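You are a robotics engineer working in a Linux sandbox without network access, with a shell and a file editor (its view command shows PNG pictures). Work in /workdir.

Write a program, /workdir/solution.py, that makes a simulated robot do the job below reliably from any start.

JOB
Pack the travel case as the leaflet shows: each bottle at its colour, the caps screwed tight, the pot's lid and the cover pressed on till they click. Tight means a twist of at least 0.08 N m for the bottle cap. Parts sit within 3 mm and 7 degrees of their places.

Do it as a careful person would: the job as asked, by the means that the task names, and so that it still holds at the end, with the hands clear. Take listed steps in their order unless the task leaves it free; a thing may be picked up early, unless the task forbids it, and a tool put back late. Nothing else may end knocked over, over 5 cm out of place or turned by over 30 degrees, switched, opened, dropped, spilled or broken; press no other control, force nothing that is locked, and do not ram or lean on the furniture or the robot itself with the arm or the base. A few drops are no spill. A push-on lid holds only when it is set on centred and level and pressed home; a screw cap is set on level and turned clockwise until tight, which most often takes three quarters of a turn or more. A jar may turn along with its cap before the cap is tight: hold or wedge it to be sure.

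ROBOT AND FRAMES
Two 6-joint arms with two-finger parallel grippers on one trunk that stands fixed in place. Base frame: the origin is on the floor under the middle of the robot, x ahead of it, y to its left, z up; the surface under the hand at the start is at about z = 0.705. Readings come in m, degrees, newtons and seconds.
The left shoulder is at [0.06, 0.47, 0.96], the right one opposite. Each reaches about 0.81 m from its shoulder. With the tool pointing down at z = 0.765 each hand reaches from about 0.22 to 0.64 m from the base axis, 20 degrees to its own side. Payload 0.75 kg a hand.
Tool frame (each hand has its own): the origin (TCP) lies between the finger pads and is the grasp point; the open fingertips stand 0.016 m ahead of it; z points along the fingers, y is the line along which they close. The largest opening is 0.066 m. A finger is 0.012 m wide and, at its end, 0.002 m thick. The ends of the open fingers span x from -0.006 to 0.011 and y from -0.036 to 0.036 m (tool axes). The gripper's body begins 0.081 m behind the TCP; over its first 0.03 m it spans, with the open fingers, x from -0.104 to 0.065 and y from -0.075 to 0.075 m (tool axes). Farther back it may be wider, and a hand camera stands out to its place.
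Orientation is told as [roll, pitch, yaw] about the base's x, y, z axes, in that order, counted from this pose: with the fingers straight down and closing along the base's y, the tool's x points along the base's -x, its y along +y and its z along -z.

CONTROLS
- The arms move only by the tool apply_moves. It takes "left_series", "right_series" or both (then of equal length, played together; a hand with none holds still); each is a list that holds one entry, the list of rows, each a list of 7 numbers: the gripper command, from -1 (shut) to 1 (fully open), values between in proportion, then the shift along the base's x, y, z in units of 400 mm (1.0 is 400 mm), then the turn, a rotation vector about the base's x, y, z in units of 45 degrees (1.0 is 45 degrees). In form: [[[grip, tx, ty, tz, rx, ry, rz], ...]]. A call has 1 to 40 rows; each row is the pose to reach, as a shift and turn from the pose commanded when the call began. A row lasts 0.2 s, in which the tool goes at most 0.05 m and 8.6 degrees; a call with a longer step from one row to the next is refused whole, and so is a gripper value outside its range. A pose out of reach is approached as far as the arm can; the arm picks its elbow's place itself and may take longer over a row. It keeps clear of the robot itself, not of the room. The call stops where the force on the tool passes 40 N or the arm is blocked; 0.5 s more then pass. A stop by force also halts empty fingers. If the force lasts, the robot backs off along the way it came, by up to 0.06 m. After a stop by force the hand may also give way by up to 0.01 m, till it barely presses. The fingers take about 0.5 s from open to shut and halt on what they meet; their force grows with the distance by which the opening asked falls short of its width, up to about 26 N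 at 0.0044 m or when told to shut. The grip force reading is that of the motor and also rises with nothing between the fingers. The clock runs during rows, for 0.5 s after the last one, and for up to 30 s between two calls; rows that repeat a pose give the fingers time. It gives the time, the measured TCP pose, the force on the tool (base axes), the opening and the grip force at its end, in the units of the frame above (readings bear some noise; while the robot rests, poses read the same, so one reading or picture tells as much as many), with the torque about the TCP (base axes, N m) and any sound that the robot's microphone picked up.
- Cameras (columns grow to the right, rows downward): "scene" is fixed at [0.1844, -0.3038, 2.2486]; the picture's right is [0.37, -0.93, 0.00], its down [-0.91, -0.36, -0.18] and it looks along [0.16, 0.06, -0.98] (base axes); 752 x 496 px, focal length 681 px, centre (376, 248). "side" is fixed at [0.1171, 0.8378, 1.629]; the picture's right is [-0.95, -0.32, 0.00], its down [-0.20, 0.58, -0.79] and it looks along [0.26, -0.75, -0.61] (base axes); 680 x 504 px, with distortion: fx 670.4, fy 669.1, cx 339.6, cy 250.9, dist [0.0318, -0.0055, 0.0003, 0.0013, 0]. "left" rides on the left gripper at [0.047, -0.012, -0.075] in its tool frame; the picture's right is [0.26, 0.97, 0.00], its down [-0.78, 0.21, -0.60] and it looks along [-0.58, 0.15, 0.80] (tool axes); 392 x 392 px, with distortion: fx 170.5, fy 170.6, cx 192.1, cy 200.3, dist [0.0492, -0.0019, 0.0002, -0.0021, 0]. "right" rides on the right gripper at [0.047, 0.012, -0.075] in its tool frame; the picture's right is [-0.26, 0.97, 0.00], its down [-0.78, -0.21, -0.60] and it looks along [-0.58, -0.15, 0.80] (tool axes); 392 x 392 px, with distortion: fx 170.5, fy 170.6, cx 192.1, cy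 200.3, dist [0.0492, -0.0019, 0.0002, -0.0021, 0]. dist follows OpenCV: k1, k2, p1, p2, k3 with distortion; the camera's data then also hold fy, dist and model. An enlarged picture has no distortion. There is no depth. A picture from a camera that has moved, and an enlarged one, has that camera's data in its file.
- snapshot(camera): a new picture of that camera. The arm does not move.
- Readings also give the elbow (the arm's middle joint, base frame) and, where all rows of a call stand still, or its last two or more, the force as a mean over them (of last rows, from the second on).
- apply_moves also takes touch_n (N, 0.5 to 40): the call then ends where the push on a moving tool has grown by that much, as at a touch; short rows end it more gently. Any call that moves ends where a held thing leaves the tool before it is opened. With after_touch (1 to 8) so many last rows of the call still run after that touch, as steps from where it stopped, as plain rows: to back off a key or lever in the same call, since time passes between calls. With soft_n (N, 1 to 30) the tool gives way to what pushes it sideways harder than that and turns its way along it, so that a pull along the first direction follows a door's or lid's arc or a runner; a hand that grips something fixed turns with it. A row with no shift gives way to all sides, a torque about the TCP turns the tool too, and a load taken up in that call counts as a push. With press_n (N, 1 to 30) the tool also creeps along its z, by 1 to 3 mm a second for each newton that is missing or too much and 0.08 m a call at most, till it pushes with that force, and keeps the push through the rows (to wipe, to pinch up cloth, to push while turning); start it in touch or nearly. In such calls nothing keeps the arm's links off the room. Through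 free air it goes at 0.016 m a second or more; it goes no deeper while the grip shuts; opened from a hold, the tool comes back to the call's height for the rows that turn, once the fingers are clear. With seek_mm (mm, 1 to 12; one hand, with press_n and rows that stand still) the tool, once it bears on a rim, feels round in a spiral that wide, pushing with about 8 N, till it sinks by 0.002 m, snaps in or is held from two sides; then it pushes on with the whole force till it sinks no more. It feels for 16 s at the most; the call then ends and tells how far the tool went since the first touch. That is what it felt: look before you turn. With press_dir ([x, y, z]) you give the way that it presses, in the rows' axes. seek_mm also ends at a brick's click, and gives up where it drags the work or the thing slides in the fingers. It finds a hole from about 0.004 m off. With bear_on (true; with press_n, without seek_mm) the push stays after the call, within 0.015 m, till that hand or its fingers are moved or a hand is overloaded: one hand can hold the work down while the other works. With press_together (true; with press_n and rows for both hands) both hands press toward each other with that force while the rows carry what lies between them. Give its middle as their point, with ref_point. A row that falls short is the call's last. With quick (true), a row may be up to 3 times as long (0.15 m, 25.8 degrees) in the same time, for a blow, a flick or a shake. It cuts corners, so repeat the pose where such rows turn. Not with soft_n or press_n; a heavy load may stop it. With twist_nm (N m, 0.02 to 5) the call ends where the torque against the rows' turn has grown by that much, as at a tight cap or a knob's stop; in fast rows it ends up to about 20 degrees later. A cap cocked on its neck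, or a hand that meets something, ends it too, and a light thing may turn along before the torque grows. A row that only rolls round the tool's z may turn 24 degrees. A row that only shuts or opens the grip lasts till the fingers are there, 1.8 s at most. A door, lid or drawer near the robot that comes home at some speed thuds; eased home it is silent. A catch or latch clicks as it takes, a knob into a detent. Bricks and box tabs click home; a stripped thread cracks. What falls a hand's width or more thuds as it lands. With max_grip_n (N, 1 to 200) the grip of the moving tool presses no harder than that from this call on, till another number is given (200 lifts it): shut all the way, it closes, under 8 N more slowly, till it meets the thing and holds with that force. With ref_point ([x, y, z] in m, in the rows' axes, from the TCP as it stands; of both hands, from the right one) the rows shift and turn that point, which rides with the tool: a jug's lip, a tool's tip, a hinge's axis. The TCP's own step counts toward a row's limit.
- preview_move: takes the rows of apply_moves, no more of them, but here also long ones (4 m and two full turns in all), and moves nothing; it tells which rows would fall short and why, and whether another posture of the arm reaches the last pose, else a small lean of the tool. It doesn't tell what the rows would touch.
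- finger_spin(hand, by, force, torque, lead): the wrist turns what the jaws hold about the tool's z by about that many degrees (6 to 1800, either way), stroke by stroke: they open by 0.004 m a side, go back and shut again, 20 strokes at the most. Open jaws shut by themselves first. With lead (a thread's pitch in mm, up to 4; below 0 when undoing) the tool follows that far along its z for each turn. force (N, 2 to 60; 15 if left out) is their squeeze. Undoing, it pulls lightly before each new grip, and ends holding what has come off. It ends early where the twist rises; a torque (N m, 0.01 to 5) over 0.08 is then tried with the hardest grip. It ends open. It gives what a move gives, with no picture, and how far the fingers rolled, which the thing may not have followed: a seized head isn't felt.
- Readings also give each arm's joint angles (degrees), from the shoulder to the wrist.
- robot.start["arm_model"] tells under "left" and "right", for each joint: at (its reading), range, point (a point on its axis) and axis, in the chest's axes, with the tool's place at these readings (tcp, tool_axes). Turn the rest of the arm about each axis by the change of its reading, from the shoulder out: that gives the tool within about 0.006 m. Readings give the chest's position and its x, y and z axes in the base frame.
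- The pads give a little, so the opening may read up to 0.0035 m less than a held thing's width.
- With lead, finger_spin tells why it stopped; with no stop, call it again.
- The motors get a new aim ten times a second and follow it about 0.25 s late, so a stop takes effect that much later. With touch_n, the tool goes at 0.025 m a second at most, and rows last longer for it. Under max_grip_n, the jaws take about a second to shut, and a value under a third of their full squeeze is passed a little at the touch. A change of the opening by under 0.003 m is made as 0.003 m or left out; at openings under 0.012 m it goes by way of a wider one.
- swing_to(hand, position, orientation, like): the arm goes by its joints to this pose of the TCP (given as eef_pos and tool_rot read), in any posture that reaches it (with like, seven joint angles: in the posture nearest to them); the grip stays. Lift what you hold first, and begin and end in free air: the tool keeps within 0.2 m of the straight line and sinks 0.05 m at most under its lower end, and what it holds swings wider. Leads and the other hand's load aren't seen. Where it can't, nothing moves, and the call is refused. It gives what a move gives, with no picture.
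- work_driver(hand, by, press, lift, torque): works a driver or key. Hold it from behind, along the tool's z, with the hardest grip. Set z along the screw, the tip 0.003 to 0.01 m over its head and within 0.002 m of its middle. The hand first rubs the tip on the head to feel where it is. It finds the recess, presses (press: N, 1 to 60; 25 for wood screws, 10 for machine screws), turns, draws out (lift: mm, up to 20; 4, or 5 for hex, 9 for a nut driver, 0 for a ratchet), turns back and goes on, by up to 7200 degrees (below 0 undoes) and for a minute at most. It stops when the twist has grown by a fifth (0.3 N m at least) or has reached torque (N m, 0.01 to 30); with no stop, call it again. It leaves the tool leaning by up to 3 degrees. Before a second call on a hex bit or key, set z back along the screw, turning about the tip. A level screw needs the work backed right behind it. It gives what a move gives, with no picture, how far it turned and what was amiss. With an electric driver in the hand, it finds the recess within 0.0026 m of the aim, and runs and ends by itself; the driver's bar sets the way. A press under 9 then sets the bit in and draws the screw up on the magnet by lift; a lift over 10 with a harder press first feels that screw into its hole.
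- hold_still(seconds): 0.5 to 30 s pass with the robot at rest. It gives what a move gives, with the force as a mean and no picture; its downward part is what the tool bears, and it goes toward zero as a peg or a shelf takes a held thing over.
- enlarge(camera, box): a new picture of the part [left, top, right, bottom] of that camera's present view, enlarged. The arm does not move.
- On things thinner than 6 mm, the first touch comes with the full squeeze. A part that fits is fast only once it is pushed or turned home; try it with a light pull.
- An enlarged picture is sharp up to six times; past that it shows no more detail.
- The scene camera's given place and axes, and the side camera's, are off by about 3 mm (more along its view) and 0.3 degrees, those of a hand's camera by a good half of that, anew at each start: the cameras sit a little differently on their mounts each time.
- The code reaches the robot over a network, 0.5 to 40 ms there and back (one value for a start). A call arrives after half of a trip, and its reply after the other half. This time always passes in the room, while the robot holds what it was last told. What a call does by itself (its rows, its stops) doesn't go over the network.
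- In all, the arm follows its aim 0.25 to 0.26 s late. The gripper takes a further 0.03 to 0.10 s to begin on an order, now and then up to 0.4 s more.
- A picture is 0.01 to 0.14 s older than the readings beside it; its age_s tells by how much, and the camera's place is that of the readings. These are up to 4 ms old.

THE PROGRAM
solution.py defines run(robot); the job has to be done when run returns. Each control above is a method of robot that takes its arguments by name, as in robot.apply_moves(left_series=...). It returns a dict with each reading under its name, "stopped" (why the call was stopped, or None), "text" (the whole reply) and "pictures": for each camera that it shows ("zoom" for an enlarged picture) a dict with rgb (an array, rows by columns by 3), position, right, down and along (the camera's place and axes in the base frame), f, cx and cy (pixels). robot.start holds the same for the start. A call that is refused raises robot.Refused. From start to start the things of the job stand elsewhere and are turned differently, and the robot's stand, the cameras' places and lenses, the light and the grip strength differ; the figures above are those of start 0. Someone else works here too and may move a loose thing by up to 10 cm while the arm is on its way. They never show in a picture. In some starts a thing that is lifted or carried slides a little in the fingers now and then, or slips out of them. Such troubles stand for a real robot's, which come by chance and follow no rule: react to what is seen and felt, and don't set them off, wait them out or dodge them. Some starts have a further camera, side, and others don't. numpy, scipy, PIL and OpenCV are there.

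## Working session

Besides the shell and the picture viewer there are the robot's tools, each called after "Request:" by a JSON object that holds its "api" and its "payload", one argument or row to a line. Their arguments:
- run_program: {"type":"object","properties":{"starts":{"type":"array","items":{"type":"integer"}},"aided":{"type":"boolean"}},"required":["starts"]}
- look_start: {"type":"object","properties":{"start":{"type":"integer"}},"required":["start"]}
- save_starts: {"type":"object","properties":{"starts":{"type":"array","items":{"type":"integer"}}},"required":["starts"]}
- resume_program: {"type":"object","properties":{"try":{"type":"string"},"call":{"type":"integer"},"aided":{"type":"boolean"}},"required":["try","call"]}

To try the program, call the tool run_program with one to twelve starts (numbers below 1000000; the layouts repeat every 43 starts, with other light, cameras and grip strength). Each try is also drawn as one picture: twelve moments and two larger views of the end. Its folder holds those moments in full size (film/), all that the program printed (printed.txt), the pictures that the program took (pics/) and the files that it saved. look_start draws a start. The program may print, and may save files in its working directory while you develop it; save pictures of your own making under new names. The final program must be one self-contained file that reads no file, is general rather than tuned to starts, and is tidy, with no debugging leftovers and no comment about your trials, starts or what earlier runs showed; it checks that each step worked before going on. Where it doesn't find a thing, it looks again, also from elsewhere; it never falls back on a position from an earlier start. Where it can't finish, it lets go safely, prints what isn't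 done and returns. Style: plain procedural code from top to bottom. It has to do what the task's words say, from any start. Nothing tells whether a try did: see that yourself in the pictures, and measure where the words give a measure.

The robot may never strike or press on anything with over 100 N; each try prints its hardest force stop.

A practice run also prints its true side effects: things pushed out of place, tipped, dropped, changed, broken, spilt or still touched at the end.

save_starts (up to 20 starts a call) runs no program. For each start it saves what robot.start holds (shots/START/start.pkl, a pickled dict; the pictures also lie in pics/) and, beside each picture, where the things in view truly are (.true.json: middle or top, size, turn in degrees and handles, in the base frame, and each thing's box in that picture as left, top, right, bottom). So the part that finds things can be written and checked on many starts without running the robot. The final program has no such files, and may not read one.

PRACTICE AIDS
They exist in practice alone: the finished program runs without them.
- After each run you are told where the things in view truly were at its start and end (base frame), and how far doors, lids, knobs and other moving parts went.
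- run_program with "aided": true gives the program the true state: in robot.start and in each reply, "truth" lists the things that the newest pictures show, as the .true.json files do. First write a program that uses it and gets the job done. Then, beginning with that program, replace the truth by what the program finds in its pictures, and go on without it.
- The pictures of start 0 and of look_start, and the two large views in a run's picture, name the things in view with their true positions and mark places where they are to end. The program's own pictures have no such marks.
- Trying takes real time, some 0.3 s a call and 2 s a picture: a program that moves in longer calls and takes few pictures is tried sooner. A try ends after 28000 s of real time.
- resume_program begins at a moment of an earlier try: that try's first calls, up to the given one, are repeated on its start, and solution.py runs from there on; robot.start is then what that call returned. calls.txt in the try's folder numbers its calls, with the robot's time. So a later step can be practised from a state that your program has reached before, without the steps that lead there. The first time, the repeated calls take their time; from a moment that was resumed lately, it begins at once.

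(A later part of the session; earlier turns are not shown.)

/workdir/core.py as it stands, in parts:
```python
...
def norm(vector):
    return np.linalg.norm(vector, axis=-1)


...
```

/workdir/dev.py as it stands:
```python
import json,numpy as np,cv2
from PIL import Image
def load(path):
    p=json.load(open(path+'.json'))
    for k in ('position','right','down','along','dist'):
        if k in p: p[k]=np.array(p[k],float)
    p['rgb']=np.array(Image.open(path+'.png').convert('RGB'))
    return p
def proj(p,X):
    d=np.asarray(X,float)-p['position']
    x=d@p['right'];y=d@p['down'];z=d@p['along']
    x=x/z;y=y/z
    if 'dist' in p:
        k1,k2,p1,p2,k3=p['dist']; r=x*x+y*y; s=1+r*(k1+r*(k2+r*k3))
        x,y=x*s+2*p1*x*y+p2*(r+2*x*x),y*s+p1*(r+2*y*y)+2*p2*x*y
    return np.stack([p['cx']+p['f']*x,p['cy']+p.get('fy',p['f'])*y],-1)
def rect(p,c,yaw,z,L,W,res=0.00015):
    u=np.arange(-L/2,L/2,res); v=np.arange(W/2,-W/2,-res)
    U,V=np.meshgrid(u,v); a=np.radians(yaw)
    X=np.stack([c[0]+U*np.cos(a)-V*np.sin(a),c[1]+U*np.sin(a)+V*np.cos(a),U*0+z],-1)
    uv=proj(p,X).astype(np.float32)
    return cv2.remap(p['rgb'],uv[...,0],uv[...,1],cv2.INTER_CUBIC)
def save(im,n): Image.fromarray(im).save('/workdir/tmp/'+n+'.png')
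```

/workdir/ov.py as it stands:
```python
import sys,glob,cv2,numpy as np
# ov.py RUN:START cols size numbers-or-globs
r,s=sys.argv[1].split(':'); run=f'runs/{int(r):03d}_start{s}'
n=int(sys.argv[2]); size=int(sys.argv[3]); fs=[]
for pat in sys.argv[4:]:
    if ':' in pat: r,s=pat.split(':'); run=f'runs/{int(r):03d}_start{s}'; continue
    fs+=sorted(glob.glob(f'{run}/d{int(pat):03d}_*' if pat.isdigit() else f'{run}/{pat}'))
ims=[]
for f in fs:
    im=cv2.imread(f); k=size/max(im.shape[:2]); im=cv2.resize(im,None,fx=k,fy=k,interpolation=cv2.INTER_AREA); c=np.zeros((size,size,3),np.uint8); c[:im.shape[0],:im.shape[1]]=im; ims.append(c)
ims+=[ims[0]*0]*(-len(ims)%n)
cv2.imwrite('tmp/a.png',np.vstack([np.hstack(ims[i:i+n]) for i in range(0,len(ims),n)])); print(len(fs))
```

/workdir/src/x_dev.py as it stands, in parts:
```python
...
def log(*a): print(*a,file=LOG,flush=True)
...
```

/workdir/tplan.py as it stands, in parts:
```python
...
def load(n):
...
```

```bash
cd /workdir; grep -n "STROKE\|STATE" runs/024_start6/log.txt | sed -n 1,16p | cut -c1-100; awk '/STROKE 1 5 h0.7/{f=1} /STROKE 5 21 h-0.4/{print; exit} f' runs/024_start6/log.txt | grep -v "^   \[" | cut -c1-120
```

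```text
59:STATE round 85
85:STATE inserted pink bottle 126
92:STATE round 132
120:STATE inserted yellow bottle 172
126:STATE round 178
153:STATE inserted green bottle 219
159:STATE round 225
167:STATE round 232
186:STATE round 254
211:STATE inserted yellow cap 289
226:STROKE 0 5 h3.5 tw 0.053 [ 3 12  0  7  5  7  7  6  2  5  3  9]
246:STROKE 1 5 h0.7 tw 0.023 [ 3  6  5  3 -3 -1  2  7  1  2  1  1  2]
266:STROKE 2 13 h-0.6 tw 0.070 [ 8 -1  2 -4 -2  6 10  9  7  4  9  5  8]
287:STROKE 3 17 h-0.6 tw 0.105 [-2 23 18 14 12  6 11 14 16  9  7 10  7]
308:STROKE 4 21 h-0.4 tw 0.100 [ 0 15 13 15 17 10 14 11 12  8 11 13  5]
329:STROKE 5 21 h-0.4 tw 0.150 [ 7 14 10  9  9 15 10 19 16 14 13 16 12]
STROKE 1 5 h0.7 tw 0.023 [ 3  6  5  3 -3 -1  2  7  1  2  1  1  2]
 back      t429 z98.1 [-0.  -0.4 -1. ] [-0.4  0.1  0.1] Fz-5 Mz0.05 w30.6 
 shut      t431 z98.9 [-0.7 -1.4 -1.8] [-0.4  0.5  0.1] Fz1 Mz0.00 w23.9 
held cap [-0.7 -0.  -0.1] [-0.2 -0.4  0. ] 1.00
 t-150/0.70 t434 z97.9 [-0.1 -1.1 -1. ] [-0.6  0.  -0.3] Fz18 Mz0.08 w23.9 
 t-125/0.30 t436 z97.5 [ 0.1 -1.1 -0.6] [-0.6  0.   0.1] Fz18 Mz-0.01 w23.9 
 t-100/0.40 t437 z97.2 [ 0.2 -0.8 -0.3] [-0.6  0.  -0. ] Fz17 Mz0.02 w23.9 
 t-75/0.40 t438 z96.9 [ 0.3 -0.8  0. ] [-0.5  0.1 -0.1] Fz19 Mz-0.04 w23.9 
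 t-50/0.30 t440 z96.7 [ 0.4 -0.6  0.2] [-0.6  0.   0.1] Fz16 Mz-0.02 w23.9 
 t-25/0.80 t441 z96.4 [ 0.8 -0.4  0.5] [-0.5 -0.1 -0.4] Fz18 Mz0.06 w23.9 
 t0/0.80   t442 z96.4 [ 0.9 -0.5  0.5] [-0.5 -0.1 -0.5] Fz18 Mz0.10 w23.9 
 t24/0.60  t444 z96.2 [ 1.2 -0.6  0.7] [-0.5 -0.1 -0.3] Fz19 Mz0.09 w23.9 
 t49/0.70  t445 z96.0 [ 1.3 -0.6  0.9] [-0.5 -0.1 -0.4] Fz18 Mz0.07 w23.9 
 t74/0.40  t446 z95.9 [ 1.4 -0.6  1. ] [-0.5 -0.1 -0.1] Fz15 Mz0.04 w23.9 
 t99/0.50  t448 z95.4 [ 1.9 -0.9  1.5] [-0.5 -0.1 -0.3] Fz15 Mz0.09 w23.7 
 t124/0.50 t449 z94.9 [ 1.8 -1.   2. ] [-0.5 -0.1 -0.3] Fz15 Mz0.05 w23.7 
 t149/0.30 t450 z94.9 [ 1.6 -0.8  2.1] [-0.4  0.1 -0.2] Fz14 Mz0.08 w23.7 
held cap [-0.3 -0.  -1.7] [0.4 0.4 0. ] 1.00
STROKE 2 13 h-0.6 tw 0.070 [ 8 -1  2 -4 -2  6 10  9  7  4  9  5  8]
 back      t468 z96.8 [-0.2 -0.4 -0.9] [-0.3  0.4 -0.2] Fz-2 Mz-0.04 w30.6 
 shut      t469 z96.7 [ 0.3 -0.9 -0.9] [-0.4  0.3 -0.1] Fz-0 Mz-0.01 w23.9 
held cap [ 0.5 -0.  -0.3] [-0.1  0.3  0. ] 1.00
 t-150/0.60 t473 z92.0 [1.9 0.7 2.7] [-0.5  0.1 -0.3] Fz20 Mz-0.02 w23.5 
 t-126/1.10 t474 z91.0 [3.1 0.5 3.7] [-0.4 -0.1 -1. ] Fz19 Mz0.23 w23.2 
 t-101/1.10 t476 z91.0 [ 3.6 -0.2  3.7] [-0.4  0.  -1.2] Fz18 Mz0.18 w23.2 
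 t-76/1.30 t477 z90.9 [ 3.5 -0.3  3.8] [-0.4 -0.  -1.3] Fz15 Mz0.14 w23.5 
 t-51/1.10 t478 z90.4 [2.4 0.7 4.3] [-0.4 -0.  -0.9] Fz17 Mz0.12 w23.5 
 t-26/1.20 t480 z90.1 [1.8 1.2 4.6] [-0.4 -0.  -0.9] Fz16 Mz0.06 w23.5 
 t-1/1.20  t481 z90.0 [1.7 1.7 4.7] [-0.3 -0.2 -0.8] Fz20 Mz0.11 w23.5 
 t24/1.00  t482 z89.8 [2.  1.7 4.9] [-0.3 -0.2 -0.7] Fz17 Mz0.14 w23.2 
 t48/1.30  t484 z89.6 [2.2 1.4 5.1] [-0.4 -0.2 -0.9] Fz19 Mz0.16 w23.2 
 t74/1.00  t485 z89.3 [2.4 1.6 5.4] [-0.4 -0.2 -0.6] Fz20 Mz0.09 w23.2 
 t99/1.00  t486 z89.0 [2.4 1.8 5.7] [-0.3 -0.2 -0.7] Fz18 Mz0.07 w23.5 
 t123/1.20 t488 z88.6 [2.4 2.7 6.1] [-0.2 -0.2 -0.8] Fz17 Mz0.10 w23.5 
 t149/1.00 t489 z88.4 [2.4 2.9 6.3] [-0.2 -0.3 -0.5] Fz18 Mz0.07 w23.2 
held cap [-1.4 -0.1 -0.6] [ 1.4 -0.6  0. ] 0.40
SLID [ 1.3 -0.  -8. ] [ 0.1 -0.5 -0. ] 1.00
STROKE 3 17 h-0.6 tw 0.105 [-2 23 18 14 12  6 11 14 16  9  7 10  7]
 back      t505 z96.0 [-0.2 -0.1 -0.2] [-0.2  0.1  0.1] Fz-5 Mz-0.02 w31.5 
 shut      t507 z97.0 [-0.6 -1.2 -1.2] [-0.3  0.1  0.1] Fz-1 Mz0.01 w23.9 
held cap [-0.4 -0.   0.1] [-0.3 -0.4  0. ] 1.00
 t-150/0.30 t510 z92.5 [1.9 1.2 2.5] [-0.1 -0.4  0. ] Fz20 Mz0.00 w23.5 
 t-125/0.80 t512 z91.7 [2.5 1.2 3.3] [ 0.1 -0.3 -0.7] Fz19 Mz0.15 w23.2 
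 t-100/0.90 t513 z91.5 [2.8 1.  3.5] [ 0.1 -0.3 -0.9] Fz21 Mz0.13 w23.2 
 t-76/1.00 t514 z91.4 [2.4 1.1 3.6] [ 0.1 -0.2 -1. ] Fz18 Mz0.15 w23.2 
 t-50/0.90 t516 z91.2 [2.2 1.5 3.8] [ 0.1 -0.3 -0.8] Fz17 Mz0.17 w23.2 
 t-26/1.00 t517 z90.9 [1.8 1.5 4.1] [ 0.1 -0.3 -0.8] Fz18 Mz0.10 w23.2 
 t-1/1.30  t518 z90.7 [1.8 1.8 4.3] [ 0.1 -0.5 -0.9] Fz19 Mz0.14 w23.2 
 t23/1.40  t520 z90.6 [2.  1.9 4.4] [ 0.1 -0.5 -1. ] Fz18 Mz0.11 w23.2 
 t49/1.00  t521 z90.4 [2.2 1.8 4.6] [ 0.1 -0.5 -0.7] Fz20 Mz0.12 w23.2 
 t74/0.90  t522 z90.3 [2.7 2.  4.7] [ 0.1 -0.6 -0.6] Fz18 Mz0.08 w23.2 
 t98/1.20  t524 z90.0 [2.5 1.9 5. ] [ 0.1 -0.5 -0.9] Fz18 Mz0.11 w23.2 
 t123/1.10 t525 z89.8 [2.6 1.9 5.2] [ 0.1 -0.5 -0.9] Fz20 Mz0.13 w23.2 
 t149/0.50 t526 z89.7 [2.7 2.  5.3] [ 0.2 -0.4 -0.4] Fz19 Mz0.05 w23.2 
held cap [-1.5 -0.1 -0.7] [ 1.2 -0.5  0. ] 0.44
SLID [ 0.5 -0.  -6.5] [0.2 0.2 0. ] 1.00
STROKE 4 21 h-0.4 tw 0.100 [ 0 15 13 15 17 10 14 11 12  8 11 13  5]
 back      t544 z96.5 [-0.8  0.4 -0.5] [-0.1  0.3 -0.3] Fz-3 Mz0.02 w31.3 
 shut      t546 z96.6 [-0.5  0.5 -0.6] [-0.1  0.3 -0.2] Fz-0 Mz0.02 w23.7 
held cap [-0.1 -0.  -0.1] [ 0.8 -0.   0. ] 1.00
 t-150/0.80 t550 z92.2 [2.2 1.2 2.4] [-0.1 -0.2 -0.6] Fz20 Mz0.07 w23.2 
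 t-125/0.70 t551 z91.9 [2.4 1.  2.7] [-0.1 -0.2 -0.5] Fz19 Mz0.14 w23.2 
 t-100/0.60 t552 z91.7 [2.6 0.7 3. ] [-0.2 -0.2 -0.5] Fz19 Mz0.10 w23.2 
 t-75/0.70 t554 z91.3 [2.3 0.6 3.4] [-0.2 -0.1 -0.7] Fz18 Mz0.09 w23.2 
 t-51/1.00 t555 z91.0 [1.8 0.8 3.6] [-0.2 -0.  -0.9] Fz21 Mz0.09 w23.2 
 t-26/1.20 t556 z90.9 [1.4 1.6 3.8] [-0.  -0.  -1.1] Fz20 Mz0.15 w23.2 
 t-1/1.20  t558 z90.6 [1.5 1.8 4. ] [-0.1 -0.2 -0.9] Fz19 Mz0.10 w23.2 
 t23/1.20  t559 z90.5 [1.9 2.  4.1] [-0.  -0.2 -0.9] Fz20 Mz0.19 w23.2 
 t48/1.10  t560 z90.2 [2.5 1.8 4.4] [-0.1 -0.4 -0.7] Fz20 Mz0.16 w23.2 
 t73/1.50  t562 z90.0 [2.8 1.7 4.6] [-0.1 -0.5 -1.1] Fz20 Mz0.14 w23.2 
 t99/1.00  t563 z89.7 [2.7 1.8 4.9] [-0.1 -0.4 -0.6] Fz18 Mz0.13 w23.2 
 t124/1.00 t564 z89.8 [2.8 2.3 4.8] [-0.1 -0.5 -0.6] Fz18 Mz0.16 w23.2 
 t149/0.90 t566 z89.6 [2.9 2.7 5.1] [ 0.1 -0.4 -0.7] Fz19 Mz0.12 w23.2 
held cap [-1.6 -0.1 -0.9] [ 1.5 -0.4 -0. ] 0.47
SLID [ 0.4  0.  -6.8] [-0.3  0.3 -0. ] 1.00
STROKE 5 21 h-0.4 tw 0.150 [ 7 14 10  9  9 15 10 19 16 14 13 16 12]
```

```bash
cd /workdir; ls runs/024_start6 | grep -v "^[dvt][0-9]\|^state" ; python3 - <<'F'
import json
for n in (34,35,37,39,41,43,45,46):
    t=json.load(open('runs/024_start6/t%03d.json'%n))
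    if n==34: print(json.dumps(t)[:1500])
    print(n)
    for x in t:
        print('   ',{k:v for k,v in x.items() if k not in('box','size','handles')})
F
```

```text
calls.txt
film
film.png
k.txt
log.txt
pics
printed.txt
solution.py
[{"name": "travel case", "centre": [0.36, -0.19, 0.726], "size": [0.208, 0.056, 0.03], "yaw": -91.0, "tilt": 0, "foot_top_z": [0.711, 0.741]}, {"name": "pink travel bottle", "centre": [0.361, -0.11, 0.756], "size": [0.032, 0.032, 0.078], "yaw": 89.0, "tilt": 0, "foot_top_z": [0.717, 0.795]}, {"name": "yellow travel bottle", "centre": [0.362, -0.148, 0.756], "size": [0.032, 0.032, 0.078], "yaw": 24.0, "tilt": 0, "foot_top_z": [0.717, 0.796]}, {"name": "green travel bottle", "centre": [0.361, -0.187, 0.756], "size": [0.032, 0.032, 0.078], "yaw": -140.0, "tilt": 0, "foot_top_z": [0.717, 0.795]}, {"name": "travel cream pot", "centre": [0.261, -0.281, 0.729], "size": [0.038, 0.038, 0.036], "yaw": -111.0, "tilt": 0, "foot_top_z": [0.711, 0.746]}, {"name": "guest soap", "centre": [0.248, -0.126, 0.739], "size": [0.022, 0.036, 0.056], "yaw": 61.0, "tilt": 0, "foot_top_z": [0.711, 0.767]}, {"name": "bottle cap", "centre": [0.282, -0.057, 0.72], "size": [0.025, 0.025, 0.018], "yaw": 150.0, "tilt": 0, "foot_top_z": [0.711, 0.729]}, {"name": "bottle cap", "centre": [0.362, -0.148, 0.798], "size": [0.025, 0.025, 0.018], "yaw": -132.0, "tilt": 0, "foot_top_z": [0.789, 0.807]}, {"name": "bottle cap", "centre": [0.278, 0.068, 0.72], "size": [0.025, 0.025, 0.018], "yaw": 98.0, "tilt": 0, "foot_top_z": [0.711, 0.729]}, {"name": "pot lid", "centre": [0.202, -0.413, 0.717], "size": [0.038, 0.038, 0.013], "yaw": 124.0, "tilt": 0, "foot_top_z": [0.711, 0.724]}, {"name": "clear case cover", "centre
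34
    {'name': 'travel case', 'centre': [0.36, -0.19, 0.726], 'yaw': -91.0, 'tilt': 0, 'foot_top_z': [0.711, 0.741]}
    {'name': 'pink travel bottle', 'centre': [0.361, -0.11, 0.756], 'yaw': 89.0, 'tilt': 0, 'foot_top_z': [0.717, 0.795]}
    {'name': 'yellow travel bottle', 'centre': [0.362, -0.148, 0.756], 'yaw': 24.0, 'tilt': 0, 'foot_top_z': [0.717, 0.796]}
    {'name': 'green travel bottle', 'centre': [0.361, -0.187, 0.756], 'yaw': -140.0, 'tilt': 0, 'foot_top_z': [0.717, 0.795]}
    {'name': 'travel cream pot', 'centre': [0.261, -0.281, 0.729], 'yaw': -111.0, 'tilt': 0, 'foot_top_z': [0.711, 0.746]}
    {'name': 'guest soap', 'centre': [0.248, -0.126, 0.739], 'yaw': 61.0, 'tilt': 0, 'foot_top_z': [0.711, 0.767]}
    {'name': 'bottle cap', 'centre': [0.282, -0.057, 0.72], 'yaw': 150.0, 'tilt': 0, 'foot_top_z': [0.711, 0.729]}
    {'name': 'bottle cap', 'centre': [0.362, -0.148, 0.798], 'yaw': -132.0, 'tilt': 0, 'foot_top_z': [0.789, 0.807]}
    {'name': 'bottle cap', 'centre': [0.278, 0.068, 0.72], 'yaw': 98.0, 'tilt': 0, 'foot_top_z': [0.711, 0.729]}
    {'name': 'pot lid', 'centre': [0.202, -0.413, 0.717], 'yaw': 124.0, 'tilt': 0, 'foot_top_z': [0.711, 0.724]}
    {'name': 'clear case cover', 'centre': [0.49, -0.226, 0.739], 'yaw': 85.0, 'tilt': 90, 'foot_top_z': [0.711, 0.767]}
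    {'name': 'travel kit board', 'centre': [0.354, -0.186, 0.708], 'yaw': -90.0, 'tilt': 0, 'foot_top_z': [0.705, 0.711]}
    {'name': 'cotton wipe', 'centre': [0.64, -0.383, 0.707], 'corners': [[0.681, -0.332, 0.706], [0.615, -0.326, 0.707], [0.599, -0.433, 0.706], [0.664, -0.439, 0.708]], 'top_z': 0.708, 'own_corners': [[0.599, -0.433, 0.706], [0.664, -0.439, 0.708], [0.681, -0.332, 0.706], [0.615, -0.326, 0.707]], 'lies_open': 1.0}
35
    {'name': 'travel case', 'centre': [0.361, -0.189, 0.726], 'yaw': -91.0, 'tilt': 0, 'foot_top_z': [0.711, 0.741]}
    {'name': 'pink travel bottle', 'centre': [0.362, -0.11, 0.756], 'yaw': 89.0, 'tilt': 0, 'foot_top_z': [0.717, 0.795]}
    {'name': 'yellow travel bottle', 'centre': [0.361, -0.149, 0.756], 'yaw': 19.0, 'tilt': 0, 'foot_top_z': [0.717, 0.796]}
    {'name': 'green travel bottle', 'centre': [0.361, -0.187, 0.756], 'yaw': -140.0, 'tilt': 0, 'foot_top_z': [0.717, 0.795]}
    {'name': 'travel cream pot', 'centre': [0.261, -0.281, 0.729], 'yaw': -111.0, 'tilt': 0, 'foot_top_z': [0.711, 0.746]}
    {'name': 'guest soap', 'centre': [0.248, -0.126, 0.739], 'yaw': 61.0, 'tilt': 0, 'foot_top_z': [0.711, 0.767]}
    {'name': 'bottle cap', 'centre': [0.282, -0.057, 0.72], 'yaw': 150.0, 'tilt': 0, 'foot_top_z': [0.711, 0.729]}
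    {'name': 'bottle cap', 'centre': [0.361, -0.149, 0.796], 'yaw': -53.0, 'tilt': 0, 'foot_top_z': [0.787, 0.805]}
    {'name': 'bottle cap', 'centre': [0.278, 0.068, 0.72], 'yaw': 98.0, 'tilt': 0, 'foot_top_z': [0.711, 0.729]}
    {'name': 'pot lid', 'centre': [0.202, -0.413, 0.717], 'yaw': 124.0, 'tilt': 0, 'foot_top_z': [0.711, 0.724]}
    {'name': 'clear case cover', 'centre': [0.49, -0.226, 0.739], 'yaw': 85.0, 'tilt': 90, 'foot_top_z': [0.711, 0.767]}
    {'name': 'travel kit board', 'centre': [0.354, -0.186, 0.708], 'yaw': -90.0, 'tilt': 0, 'foot_top_z': [0.705, 0.711]}
    {'name': 'cotton wipe', 'centre': [0.64, -0.383, 0.707], 'corners': [[0.681, -0.332, 0.706], [0.615, -0.326, 0.707], [0.599, -0.433, 0.706], [0.664, -0.439, 0.708]], 'top_z': 0.708, 'own_corners': [[0.599, -0.433, 0.706], [0.664, -0.439, 0.708], [0.681, -0.332, 0.706], [0.615, -0.326, 0.707]], 'lies_open': 1.0}
37
    {'name': 'travel case', 'centre': [0.36, -0.19, 0.726], 'yaw': -91.0, 'tilt': 0, 'foot_top_z': [0.711, 0.741]}
    {'name': 'pink travel bottle', 'centre': [0.362, -0.111, 0.756], 'yaw': 89.0, 'tilt': 0, 'foot_top_z': [0.717, 0.795]}
    {'name': 'yellow travel bottle', 'centre': [0.361, -0.15, 0.756], 'yaw': 15.0, 'tilt': 0, 'foot_top_z': [0.717, 0.795]}
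    {'name': 'green travel bottle', 'centre': [0.361, -0.188, 0.756], 'yaw': -140.0, 'tilt': 0, 'foot_top_z': [0.717, 0.795]}
    {'name': 'travel cream pot', 'centre': [0.261, -0.281, 0.729], 'yaw': -111.0, 'tilt': 0, 'foot_top_z': [0.711, 0.746]}
    {'name': 'guest soap', 'centre': [0.248, -0.126, 0.739], 'yaw': 61.0, 'tilt': 0, 'foot_top_z': [0.711, 0.767]}
    {'name': 'bottle cap', 'centre': [0.282, -0.057, 0.72], 'yaw': 150.0, 'tilt': 0, 'foot_top_z': [0.711, 0.729]}
    {'name': 'bottle cap', 'centre': [0.361, -0.15, 0.793], 'yaw': 0.0, 'tilt': 0, 'foot_top_z': [0.784, 0.802]}
    {'name': 'bottle cap', 'centre': [0.278, 0.068, 0.72], 'yaw': 98.0, 'tilt': 0, 'foot_top_z': [0.711, 0.729]}
    {'name': 'pot lid', 'centre': [0.202, -0.413, 0.717], 'yaw': 124.0, 'tilt': 0, 'foot_top_z': [0.711, 0.724]}
    {'name': 'clear case cover', 'centre': [0.49, -0.226, 0.739], 'yaw': 85.0, 'tilt': 90, 'foot_top_z': [0.711, 0.767]}
    {'name': 'travel kit board', 'centre': [0.354, -0.186, 0.708], 'yaw': -90.0, 'tilt': 0, 'foot_top_z': [0.705, 0.711]}
    {'name': 'cotton wipe', 'centre': [0.64, -0.383, 0.707], 'corners': [[0.681, -0.332, 0.706], [0.615, -0.326, 0.707], [0.599, -0.433, 0.706], [0.664, -0.439, 0.708]], 'top_z': 0.708, 'own_corners': [[0.599, -0.433, 0.706], [0.664, -0.439, 0.708], [0.681, -0.332, 0.706], [0.615, -0.326, 0.707]], 'lies_open': 1.0}
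39
    {'name': 'travel case', 'centre': [0.36, -0.19, 0.726], 'yaw': -91.0, 'tilt': 0, 'foot_top_z': [0.711, 0.741]}
    {'name': 'pink travel bottle', 'centre': [0.361, -0.111, 0.756], 'yaw': 89.0, 'tilt': 0, 'foot_top_z': [0.717, 0.795]}
    {'name': 'yellow travel bottle', 'centre': [0.36, -0.15, 0.756], 'yaw': -156.0, 'tilt': 1, 'foot_top_z': [0.717, 0.796]}
    {'name': 'green travel bottle', 'centre': [0.36, -0.188, 0.756], 'yaw': -140.0, 'tilt': 0, 'foot_top_z': [0.717, 0.795]}
    {'name': 'travel cream pot', 'centre': [0.261, -0.281, 0.729], 'yaw': -111.0, 'tilt': 0, 'foot_top_z': [0.711, 0.746]}
    {'name': 'guest soap', 'centre': [0.248, -0.126, 0.739], 'yaw': 61.0, 'tilt': 0, 'foot_top_z': [0.711, 0.767]}
    {'name': 'bottle cap', 'centre': [0.282, -0.057, 0.72], 'yaw': 150.0, 'tilt': 0, 'foot_top_z': [0.711, 0.729]}
    {'name': 'bottle cap', 'centre': [0.359, -0.15, 0.792], 'yaw': 60.0, 'tilt': 1, 'foot_top_z': [0.783, 0.802]}
    {'name': 'bottle cap', 'centre': [0.278, 0.068, 0.72], 'yaw': 98.0, 'tilt': 0, 'foot_top_z': [0.711, 0.729]}
    {'name': 'pot lid', 'centre': [0.202, -0.413, 0.717], 'yaw': 124.0, 'tilt': 0, 'foot_top_z': [0.711, 0.724]}
    {'name': 'clear case cover', 'centre': [0.489, -0.226, 0.739], 'yaw': 85.0, 'tilt': 90, 'foot_top_z': [0.711, 0.767]}
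    {'name': 'travel kit board', 'centre': [0.354, -0.186, 0.708], 'yaw': -90.0, 'tilt': 0, 'foot_top_z': [0.705, 0.711]}
    {'name': 'cotton wipe', 'centre': [0.64, -0.383, 0.707], 'corners': [[0.681, -0.332, 0.706], [0.615, -0.326, 0.707], [0.599, -0.433, 0.706], [0.664, -0.439, 0.708]], 'top_z': 0.708, 'own_corners': [[0.599, -0.433, 0.706], [0.664, -0.439, 0.708], [0.681, -0.332, 0.706], [0.615, -0.326, 0.707]], 'lies_open': 1.0}
41
    {'name': 'travel case', 'centre': [0.357, -0.192, 0.726], 'yaw': -91.0, 'tilt': 0, 'foot_top_z': [0.711, 0.741]}
    {'name': 'pink travel bottle', 'centre': [0.358, -0.113, 0.756], 'yaw': 89.0, 'tilt': 0, 'foot_top_z': [0.717, 0.795]}
    {'name': 'yellow travel bottle', 'centre': [0.357, -0.152, 0.756], 'yaw': -78.0, 'tilt': 0, 'foot_top_z': [0.717, 0.795]}
    {'name': 'green travel bottle', 'centre': [0.357, -0.19, 0.756], 'yaw': -140.0, 'tilt': 0, 'foot_top_z': [0.717, 0.795]}
    {'name': 'travel cream pot', 'centre': [0.261, -0.281, 0.729], 'yaw': -111.0, 'tilt': 0, 'foot_top_z': [0.711, 0.746]}
    {'name': 'guest soap', 'centre': [0.248, -0.126, 0.739], 'yaw': 61.0, 'tilt': 0, 'foot_top_z': [0.711, 0.767]}
    {'name': 'bottle cap', 'centre': [0.282, -0.057, 0.72], 'yaw': 150.0, 'tilt': 0, 'foot_top_z': [0.711, 0.729]}
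    {'name': 'bottle cap', 'centre': [0.357, -0.152, 0.792], 'yaw': 125.0, 'tilt': 0, 'foot_top_z': [0.783, 0.801]}
    {'name': 'bottle cap', 'centre': [0.277, 0.068, 0.72], 'yaw': 98.0, 'tilt': 0, 'foot_top_z': [0.711, 0.729]}
    {'name': 'pot lid', 'centre': [0.202, -0.414, 0.717], 'yaw': 124.0, 'tilt': 0, 'foot_top_z': [0.711, 0.724]}
    {'name': 'clear case cover', 'centre': [0.489, -0.226, 0.739], 'yaw': 85.0, 'tilt': 90, 'foot_top_z': [0.711, 0.767]}
    {'name': 'travel kit board', 'centre': [0.354, -0.186, 0.708], 'yaw': -90.0, 'tilt': 0, 'foot_top_z': [0.705, 0.711]}
    {'name': 'cotton wipe', 'centre': [0.64, -0.383, 0.707], 'corners': [[0.681, -0.332, 0.706], [0.615, -0.326, 0.707], [0.599, -0.433, 0.706], [0.664, -0.439, 0.708]], 'top_z': 0.708, 'own_corners': [[0.599, -0.433, 0.706], [0.664, -0.439, 0.708], [0.681, -0.332, 0.706], [0.615, -0.326, 0.707]], 'lies_open': 1.0}
43
    {'name': 'travel case', 'centre': [0.354, -0.194, 0.726], 'yaw': -91.0, 'tilt': 0, 'foot_top_z': [0.711, 0.741]}
    {'name': 'pink travel bottle', 'centre': [0.356, -0.115, 0.756], 'yaw': 89.0, 'tilt': 0, 'foot_top_z': [0.717, 0.795]}
    {'name': 'yellow travel bottle', 'centre': [0.354, -0.154, 0.756], 'yaw': -79.0, 'tilt': 0, 'foot_top_z': [0.717, 0.795]}
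    {'name': 'green travel bottle', 'centre': [0.354, -0.192, 0.756], 'yaw': -140.0, 'tilt': 0, 'foot_top_z': [0.717, 0.795]}
    {'name': 'travel cream pot', 'centre': [0.261, -0.282, 0.729], 'yaw': -111.0, 'tilt': 0, 'foot_top_z': [0.711, 0.746]}
    {'name': 'guest soap', 'centre': [0.247, -0.127, 0.739], 'yaw': 61.0, 'tilt': 0, 'foot_top_z': [0.711, 0.767]}
    {'name': 'bottle cap', 'centre': [0.281, -0.058, 0.72], 'yaw': 150.0, 'tilt': 0, 'foot_top_z': [0.711, 0.729]}
    {'name': 'bottle cap', 'centre': [0.354, -0.154, 0.792], 'yaw': 124.0, 'tilt': 0, 'foot_top_z': [0.783, 0.801]}
    {'name': 'bottle cap', 'centre': [0.277, 0.068, 0.72], 'yaw': 98.0, 'tilt': 0, 'foot_top_z': [0.711, 0.729]}
    {'name': 'pot lid', 'centre': [0.202, -0.414, 0.717], 'yaw': 124.0, 'tilt': 0, 'foot_top_z': [0.711, 0.724]}
    {'name': 'clear case cover', 'centre': [0.489, -0.226, 0.739], 'yaw': 85.0, 'tilt': 90, 'foot_top_z': [0.711, 0.767]}
    {'name': 'travel kit board', 'centre': [0.353, -0.186, 0.708], 'yaw': -90.0, 'tilt': 0, 'foot_top_z': [0.705, 0.711]}
    {'name': 'cotton wipe', 'centre': [0.64, -0.383, 0.707], 'corners': [[0.681, -0.332, 0.706], [0.615, -0.326, 0.707], [0.599, -0.433, 0.706], [0.664, -0.439, 0.708]], 'top_z': 0.708, 'own_corners': [[0.599, -0.433, 0.706], [0.664, -0.439, 0.708], [0.681, -0.332, 0.706], [0.615, -0.326, 0.707]], 'lies_open': 1.0}
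45
    {'name': 'travel case', 'centre': [0.352, -0.196, 0.726], 'yaw': -91.0, 'tilt': 0, 'foot_top_z': [0.711, 0.741]}
    {'name': 'pink travel bottle', 'centre': [0.353, -0.116, 0.756], 'yaw': 89.0, 'tilt': 0, 'foot_top_z': [0.717, 0.795]}
    {'name': 'yellow travel bottle', 'centre': [0.352, -0.156, 0.756], 'yaw': -18.0, 'tilt': 1, 'foot_top_z': [0.716, 0.796]}
    {'name': 'green travel bottle', 'centre': [0.352, -0.193, 0.756], 'yaw': -140.0, 'tilt': 0, 'foot_top_z': [0.717, 0.795]}
    {'name': 'travel cream pot', 'centre': [0.26, -0.282, 0.729], 'yaw': -111.0, 'tilt': 0, 'foot_top_z': [0.711, 0.746]}
    {'name': 'guest soap', 'centre': [0.247, -0.127, 0.739], 'yaw': 61.0, 'tilt': 0, 'foot_top_z': [0.711, 0.767]}
    {'name': 'bottle cap', 'centre': [0.281, -0.058, 0.72], 'yaw': 150.0, 'tilt': 0, 'foot_top_z': [0.711, 0.729]}
    {'name': 'bottle cap', 'centre': [0.352, -0.156, 0.792], 'yaw': -174.0, 'tilt': 1, 'foot_top_z': [0.783, 0.801]}
    {'name': 'bottle cap', 'centre': [0.277, 0.067, 0.72], 'yaw': 98.0, 'tilt': 0, 'foot_top_z': [0.711, 0.729]}
    {'name': 'pot lid', 'centre': [0.202, -0.414, 0.717], 'yaw': 124.0, 'tilt': 0, 'foot_top_z': [0.711, 0.724]}
    {'name': 'clear case cover', 'centre': [0.489, -0.226, 0.739], 'yaw': 85.0, 'tilt': 90, 'foot_top_z': [0.711, 0.767]}
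    {'name': 'travel kit board', 'centre': [0.353, -0.187, 0.708], 'yaw': -90.0, 'tilt': 0, 'foot_top_z': [0.705, 0.711]}
    {'name': 'cotton wipe', 'centre': [0.64, -0.383, 0.707], 'corners': [[0.681, -0.332, 0.706], [0.615, -0.326, 0.707], [0.599, -0.433, 0.706], [0.664, -0.439, 0.708]], 'top_z': 0.708, 'own_corners': [[0.599, -0.433, 0.706], [0.664, -0.439, 0.708], [0.681, -0.332, 0.706], [0.615, -0.326, 0.707]], 'lies_open': 1.0}
46
    {'name': 'travel case', 'centre': [0.352, -0.196, 0.726], 'yaw': -91.0, 'tilt': 0, 'foot_top_z': [0.711, 0.741]}
    {'name': 'pink travel bottle', 'centre': [0.353, -0.116, 0.756], 'yaw': 89.0, 'tilt': 0, 'foot_top_z': [0.717, 0.795]}
    {'name': 'yellow travel bottle', 'centre': [0.352, -0.156, 0.756], 'yaw': -19.0, 'tilt': 0, 'foot_top_z': [0.717, 0.795]}
    {'name': 'green travel bottle', 'centre': [0.352, -0.194, 0.756], 'yaw': -140.0, 'tilt': 0, 'foot_top_z': [0.717, 0.795]}
    {'name': 'travel cream pot', 'centre': [0.26, -0.282, 0.729], 'yaw': -111.0, 'tilt': 0, 'foot_top_z': [0.711, 0.746]}
    {'name': 'guest soap', 'centre': [0.247, -0.127, 0.739], 'yaw': 61.0, 'tilt': 0, 'foot_top_z': [0.711, 0.767]}
    {'name': 'bottle cap', 'centre': [0.281, -0.058, 0.72], 'yaw': 150.0, 'tilt': 0, 'foot_top_z': [0.711, 0.729]}
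    {'name': 'bottle cap', 'centre': [0.352, -0.156, 0.792], 'yaw': -175.0, 'tilt': 0, 'foot_top_z': [0.783, 0.801]}
    {'name': 'bottle cap', 'centre': [0.277, 0.067, 0.72], 'yaw': 98.0, 'tilt': 0, 'foot_top_z': [0.711, 0.729]}
    {'name': 'pot lid', 'centre': [0.202, -0.414, 0.717], 'yaw': 124.0, 'tilt': 0, 'foot_top_z': [0.711, 0.724]}
    {'name': 'clear case cover', 'centre': [0.489, -0.226, 0.739], 'yaw': 85.0, 'tilt': 90, 'foot_top_z': [0.711, 0.767]}
    {'name': 'travel kit board', 'centre': [0.353, -0.187, 0.708], 'yaw': -90.0, 'tilt': 0, 'foot_top_z': [0.705, 0.711]}
    {'name': 'cotton wipe', 'centre': [0.64, -0.383, 0.707], 'corners': [[0.681, -0.332, 0.706], [0.615, -0.326, 0.707], [0.599, -0.433, 0.706], [0.664, -0.439, 0.708]], 'top_z': 0.708, 'own_corners': [[0.599, -0.433, 0.706], [0.664, -0.439, 0.708], [0.681, -0.332, 0.706], [0.615, -0.326, 0.707]], 'lies_open': 1.0}
```

```bash
cd /workdir; cat > tang.py <<'F'
import json,sys,re,numpy as np
for run in sys.argv[1:]:
    L=open(f'runs/{run}/log.txt').read().split('\n'); last=None; print(run)
    def rel(n,col):
        t=json.load(open(f'runs/{run}/t%03d.json'%n))
        b=[x for x in t if x['name']==col+' travel bottle']
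        if not b: return None
        b=b[0]; c=min((x for x in t if x['name']=='bottle cap'),key=lambda x:np.linalg.norm(np.array(x['centre'])-b['centre']-np.array([0,0,.04])))
        return c['yaw']-b['yaw'],b['yaw'],np.array(b['centre'][:2])*1e3
    lag=[];fz=[];zs=[]
    for l in L:
        m=re.fullmatch(r'\s+\[(\d+)\]',l)
        if m: last=int(m[1])
        m=re.match(r' t-?\d+/(-?[\d.]+) .*z([\d.]+) .*Fz(-?\d+)',l)
        if m: lag.append(int(float(m[1])*10)); zs.append(float(m[2])); fz.append(int(m[3]))
        if l.startswith('HEIGHT') and ' cap' in l: col=l.split()[1]; prev=rel(last,col); tot=0; lag=[];zs=[];fz=[]
        if l.startswith('STROKE'):
            r=rel(last,col)
            if r and prev:
                d=(prev[0]-r[0]+20)%360-20; tot+=d
                print('  ',col,' '.join(l.split()[1:4]),'tot%.0f'%tot,'bottle%.0f'%((prev[1]-r[1]+20)%360-20),r[2]-prev[2],'Fz%d..%d'%(fz[0],fz[-1]),'dz%.1f'%(zs[-1]-zs[0]),'lag',*lag)
            prev=r; lag=[];zs=[];fz=[]
F
python3 tang.py 024_start5 024_start0 024_start19 024_start27 024_start20 024_start6 | grep -v " [01] 5 h"
```

```text
024_start5
   pink 2 13 h-1.3 tot710 bottle174 [0. 0.] Fz17..19 dz-2.2 lag 0 -1 2 3 1 6 8 5 5 6 3 8 7
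   pink 3 17 h-1.1 tot714 bottle303 [-1.  2.] Fz21..18 dz-1.2 lag 7 8 8 8 5 6 4 6 4 8 7 8 7
   yellow 2 13 h-1.2 tot709 bottle179 [0. 1.] Fz17..19 dz-1.4 lag 3 1 3 0 -2 3 8 2 4 7 3 5 6
   green 2 13 h-1.1 tot711 bottle181 [1. 1.] Fz18..20 dz-1.8 lag 1 2 4 5 6 6 6 6 5 6 8 6 6
024_start0
   pink 2 13 h-0.8 tot708 bottle176 [ 0. -2.] Fz16..11 dz-2.4 lag 2 1 0 2 3 5 6 8 4 7 8 8 10
   pink 3 17 h-1.6 tot714 bottle301 [-2. -1.] Fz17..19 dz-2.4 lag 5 9 5 6 5 6 6 7 8 8 5 7 5
   yellow 2 13 h-0.8 tot709 bottle163 [-1. -1.] Fz18..16 dz-2.0 lag 3 3 2 4 2 4 8 8 6 4 6 7 8
   green 2 13 h-0.4 tot710 bottle166 [-1. -1.] Fz16..17 dz-2.3 lag 5 1 4 5 5 7 9 8 11 10 9 8 7
024_start19
   pink 2 13 h-0.5 tot708 bottle174 [0. 0.] Fz17..14 dz-1.2 lag 5 4 8 7 4 5 4 6 3 4 5 6 5
   pink 3 17 h-0.8 tot712 bottle303 [-2. -1.] Fz19..19 dz-1.1 lag 8 6 5 8 4 9 8 7 6 6 5 7 7
   pink 4 21 h-0.4 tot721 bottle296 [-2. -1.] Fz24..22 dz-3.5 lag 4 10 9 9 7 6 5 7 10 11 9 9 10
   yellow 2 13 h-0.7 tot709 bottle145 [-2. -2.] Fz18..16 dz-1.7 lag 0 -1 0 -2 0 0 3 6 5 5 4 4 9
   yellow 3 17 h-1.3 tot716 bottle301 [-2. -1.] Fz21..18 dz-1.5 lag 6 8 6 5 3 10 7 6 9 8 6 9 6
   green 2 13 h-0.2 tot709 bottle153 [-1.  0.] Fz16..14 dz-1.4 lag 0 -1 0 0 3 3 9 6 5 3 2 1 5
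   green 3 17 h-1.0 tot715 bottle293 [-1. -2.] Fz20..17 dz-2.9 lag 7 8 8 8 5 10 7 5 5 6 7 8 6
024_start27
   pink 2 13 h0.0 tot707 bottle175 [-2.  0.] Fz17..14 dz-3.2 lag 1 5 7 6 7 8 9 8 10 11 7 6 5
   yellow 2 13 h0.1 tot706 bottle178 [-1.  0.] Fz19..15 dz-2.0 lag 4 3 3 5 4 9 7 10 9 9 11 9 8
   green 2 13 h-0.7 tot711 bottle183 [-1.  0.] Fz18..17 dz-2.3 lag 1 2 4 5 2 7 10 6 9 8 9 6 8
024_start20
   pink 2 5 h1.4 tot705 bottle184 [-1. -1.] Fz14..6 dz-1.4 lag 0 7 3 4 5 3 6 4 5 5 7 5 6
   pink 3 13 h0.4 tot713 bottle298 [-1.  0.] Fz17..16 dz-1.3 lag 7 6 7 5 1 5 6 6 3 3 7 8 8
   pink 4 17 h-1.8 tot715 bottle300 [-3. -1.] Fz19..16 dz-2.6 lag 7 7 6 8 6 7 5 5 6 8 9 8 6
   pink 5 21 h1.3 tot715 bottle301 [-3. -2.] Fz21..24 dz-0.7 lag 10 11 8 10 10 10 5 8 10 12 12 12 13
024_start6
   yellow 2 13 h-0.6 tot708 bottle171 [-1.  0.] Fz18..14 dz-3.0 lag 7 3 4 4 3 8 8 6 7 4 5 5 3
   yellow 3 17 h-0.6 tot721 bottle282 [-3. -2.] Fz20..18 dz-3.6 lag 6 11 11 13 11 12 12 10 13 10 10 12 10
   yellow 4 21 h-0.4 tot721 bottle1 [-3. -2.] Fz20..19 dz-2.8 lag 3 8 9 10 9 10 13 14 10 9 12 11 5
   yellow 5 21 h-0.4 tot720 bottle299 [-2. -2.] Fz20..19 dz-2.6 lag 8 7 6 7 10 12 12 12 11 15 10 10 9
```

```bash
cd /workdir; cat dv.py raw.py | head -60; grep -n "^left\|^right" runs/024_start*/log.txt; python3 ov.py 024:20 4 480 24 26 27 28 30 37 47 48
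```

```text
"""development helpers"""
import pickle,json,glob,numpy as np,cv2,time,sys
import core as S
from core import *
from dev import save
np.set_printoptions(precision=2,suppress=True,linewidth=190)
S.DEBUG='-v' in sys.argv; S.log=lambda *a: S.DEBUG and print(*a); S.dump=S.state=S.save_state=lambda *a:None
class Fake:
    def __init__(s,start): s.start=start
def start(n): return pickle.load(open(f'/workdir/shots/{n}/start.pkl','rb'))
def truth(n):
    T={}
    for f in sorted(glob.glob(f'/workdir/shots/{n}/pics/000_*.true.json')):
        for t in json.load(open(f))['things']: T[t['name'],tuple(t['centre'])]=t
    return list(T.values())
KINDS={'travel case':('case','blue',.015),'pink travel bottle':('bottle','pink',.039),'yellow travel bottle':('bottle','yellow',.039),'green travel bottle':('bottle','green',.039),
 'travel cream pot':('pot','white',.018),'guest soap':('soap','purple',.028),'bottle cap':('cap','white',.009),'pot lid':('lid','orange',.0065),'clear case cover':('cover','clear',.048),'travel kit board':('board','dark',-.003),'travel case leaflet':('leaflet','white',.133)}
def true_things(T,upright_only=False):
    out=[]
    for t in T:
        if t['name'] not in KINDS: continue
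        k,c,h=KINDS[t['name']]; R=about(2,np.radians(t['yaw']))
        if t['tilt']>60:
            if upright_only: continue
            R=R@about(0,np.pi/2)
        out.append(new_thing(k,c,np.array(t['centre'])-R[:,2]*h,R))
    return out
def draw(view,things,k=2,gamma=0.6,edges=0,others=()):
    im=cv2.resize((255*(view.image/255)**gamma).astype(np.uint8),None,fx=k,fy=k,interpolation=cv2.INTER_CUBIC)
    for t in things:
        for corners,col in outlines(t):
            P,N=contour(view,corners); ok=in_sight(view,P,[] if t.kind=='finger' else [b for b in [*things,*others,*view.fingers] if b is not t and b.kind not in('board','case')])
            if not ok.any(): continue
            P,N=P[ok],N[ok]; uv=project(view,P); off=find_edges(view,P,N,col,edges) if edges else np.zeros(len(P))
            for u,o in zip(uv,off): cv2.circle(im,tuple(((u+.5)*k-.5).round().astype(int)),1 if k>1 else 0,(0,255,0) if abs(o)<1.2 else (255,0,0),-1)
    return im
def tile(ims,n):
    ims=list(ims); ims+=[ims[0]*0]*(-len(ims)%n)
    return np.vstack([np.hstack(ims[i:i+n]) for i in range(0,len(ims),n)])

class Off:
    """offline robot: serves enlarged scene pictures from a 4x mosaic"""
    def __init__(s,n):
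        s.start,s.m=pickle.load(open(f'/workdir/runs/021_start{n}/mosaic.pkl','rb')); s.n=0; s.big={}; world.scene_shift=np.zeros(3)
        for cam,(pic,tiles) in s.m.items():
            v=view_from(pic); H,W=v.image.shape[:2]; big=cv2.resize(v.image,None,fx=4,fy=4,interpolation=cv2.INTER_CUBIC)
            for t in tiles:
                u=view_from(t); K=np.array([[u.f,0,u.centre[0]],[0,u.f,u.centre[1]],[0,0,1]]); K2=np.array([[4*v.f,0,4*v.centre[0]+1.5],[0,4*v.f,4*v.centre[1]+1.5],[0,0,1]])
                Hm=K2@v.R.T@u.R@np.linalg.inv(K); im=cv2.warpPerspective(u.image,Hm,(4*W,4*H),flags=cv2.INTER_CUBIC); m=cv2.warpPerspective(np.ones(u.image.shape[:2],np.float32),Hm,(4*W,4*H))
                m=cv2.erode(m,np.ones((5,5)))>.99; big[m]=im[m]
            s.big[cam]=big.clip(0,255),v
    def snapshot(s,camera): return {'pictures':{camera:s.m[camera][0]}}
    def enlarge(s,camera,box):
        s.n+=1; p=s.m[camera][0]; big,v=s.big[camera]; H,W=v.image.shape[:2]; k=min(4,W/(box[2]-box[0]))
        im=big[4*box[1]:4*box[3],4*box[0]:4*box[2]]; w,h=round(im.shape[1]*k/4),round(im.shape[0]*k/4); k=w/(box[2]-box[0]); im=cv2.resize(im,None,fx=k/4,fy=k/4,interpolation=cv2.INTER_AREA); c=(v.centre+.5-box[:2])*k
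        return {'pictures':{'zoom':dict(rgb=im,f=v.f*k,cx=c[0],cy=c[1],**{k:p[k] for k in('position','right','down','along')})}}
from dv import *
import __main__
def loadv(run,n): return pickle.load(open(glob.glob('runs/%03d_start%d/v%03d_*'%(*run,n))[0],'rb'))
def crop(v,t,size=440,m=.002,mark=False,gamma=.6):
runs/024_start0/log.txt:45:left [ 0.   0.5 -0.5 -0.  -2.7  2.1] [-9.4 -5.  -0.1] [ 47.4 -14.4 -78.5]
runs/024_start0/log.txt:46:right [ 0.1 -0.  -0.3  0.1  1.3  2.2] [ 5.6 -7.2  0.2] [ 46.4  11.6 -74.8]
runs/024_start19/log.txt:43:left [-0.3 -0.1  0.2  2.  -1.1  1.3] [-2.5 -0.2 -0.1] [ 45.7 -11.1 -71.4]
runs/024_start19/log.txt:44:right [ 0.2 -0.4  0.7  0.5  1.2 -3.2] [12.7  0.1 -0.1] [ 46.   13.7 -74.4]
runs/024_start20/log.txt:62:left [ 0.8 -0.5  0.7 -1.9 -1.3  1. ] [-6.3  5.6 -0.2] [ 48.  -11.5 -76.3]
runs/024_start20/log.txt:63:right [-1.8 -0.4  0.1  6.1  0.9 -1.2] [ 2.6 -1.8 -0.3] [ 46.4  14.  -74.9]
runs/024_start27/log.txt:48:left [ 1.3 -0.2 -0.3 -4.1  0.4 -2. ] [-5.2 -1.   0.1] [ 46.6 -12.7 -74.1]
runs/024_start27/log.txt:49:right [-0.6 -0.1 -0.2  1.7 -0.9 -1.9] [-7.6 -6.1  0.5] [ 46.3  11.1 -75.7]
runs/024_start5/log.txt:45:left [-0.4  0.1  0.   2.2 -1.4  1.9] [-2.7 -1.7 -0. ] [ 46.1 -11.4 -76.3]
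runs/024_start5/log.txt:46:right [ 0.5  0.2  0.1 -1.9 -0.4  1.9] [ 2.3  3.1 -0. ] [ 47.1  11.6 -76.4]
runs/024_start6/log.txt:55:left [ 0.1  0.1 -0.3  1.2  1.2 -1.7] [ -2.3 -13.9   0. ] [ 47.1 -11.3 -76.2]
runs/024_start6/log.txt:56:right [-0.7 -0.1 -0.2  2.7  0.8 -1. ] [  1.7 -15.8   0. ] [ 46.3  12.4 -78.3]
8
```

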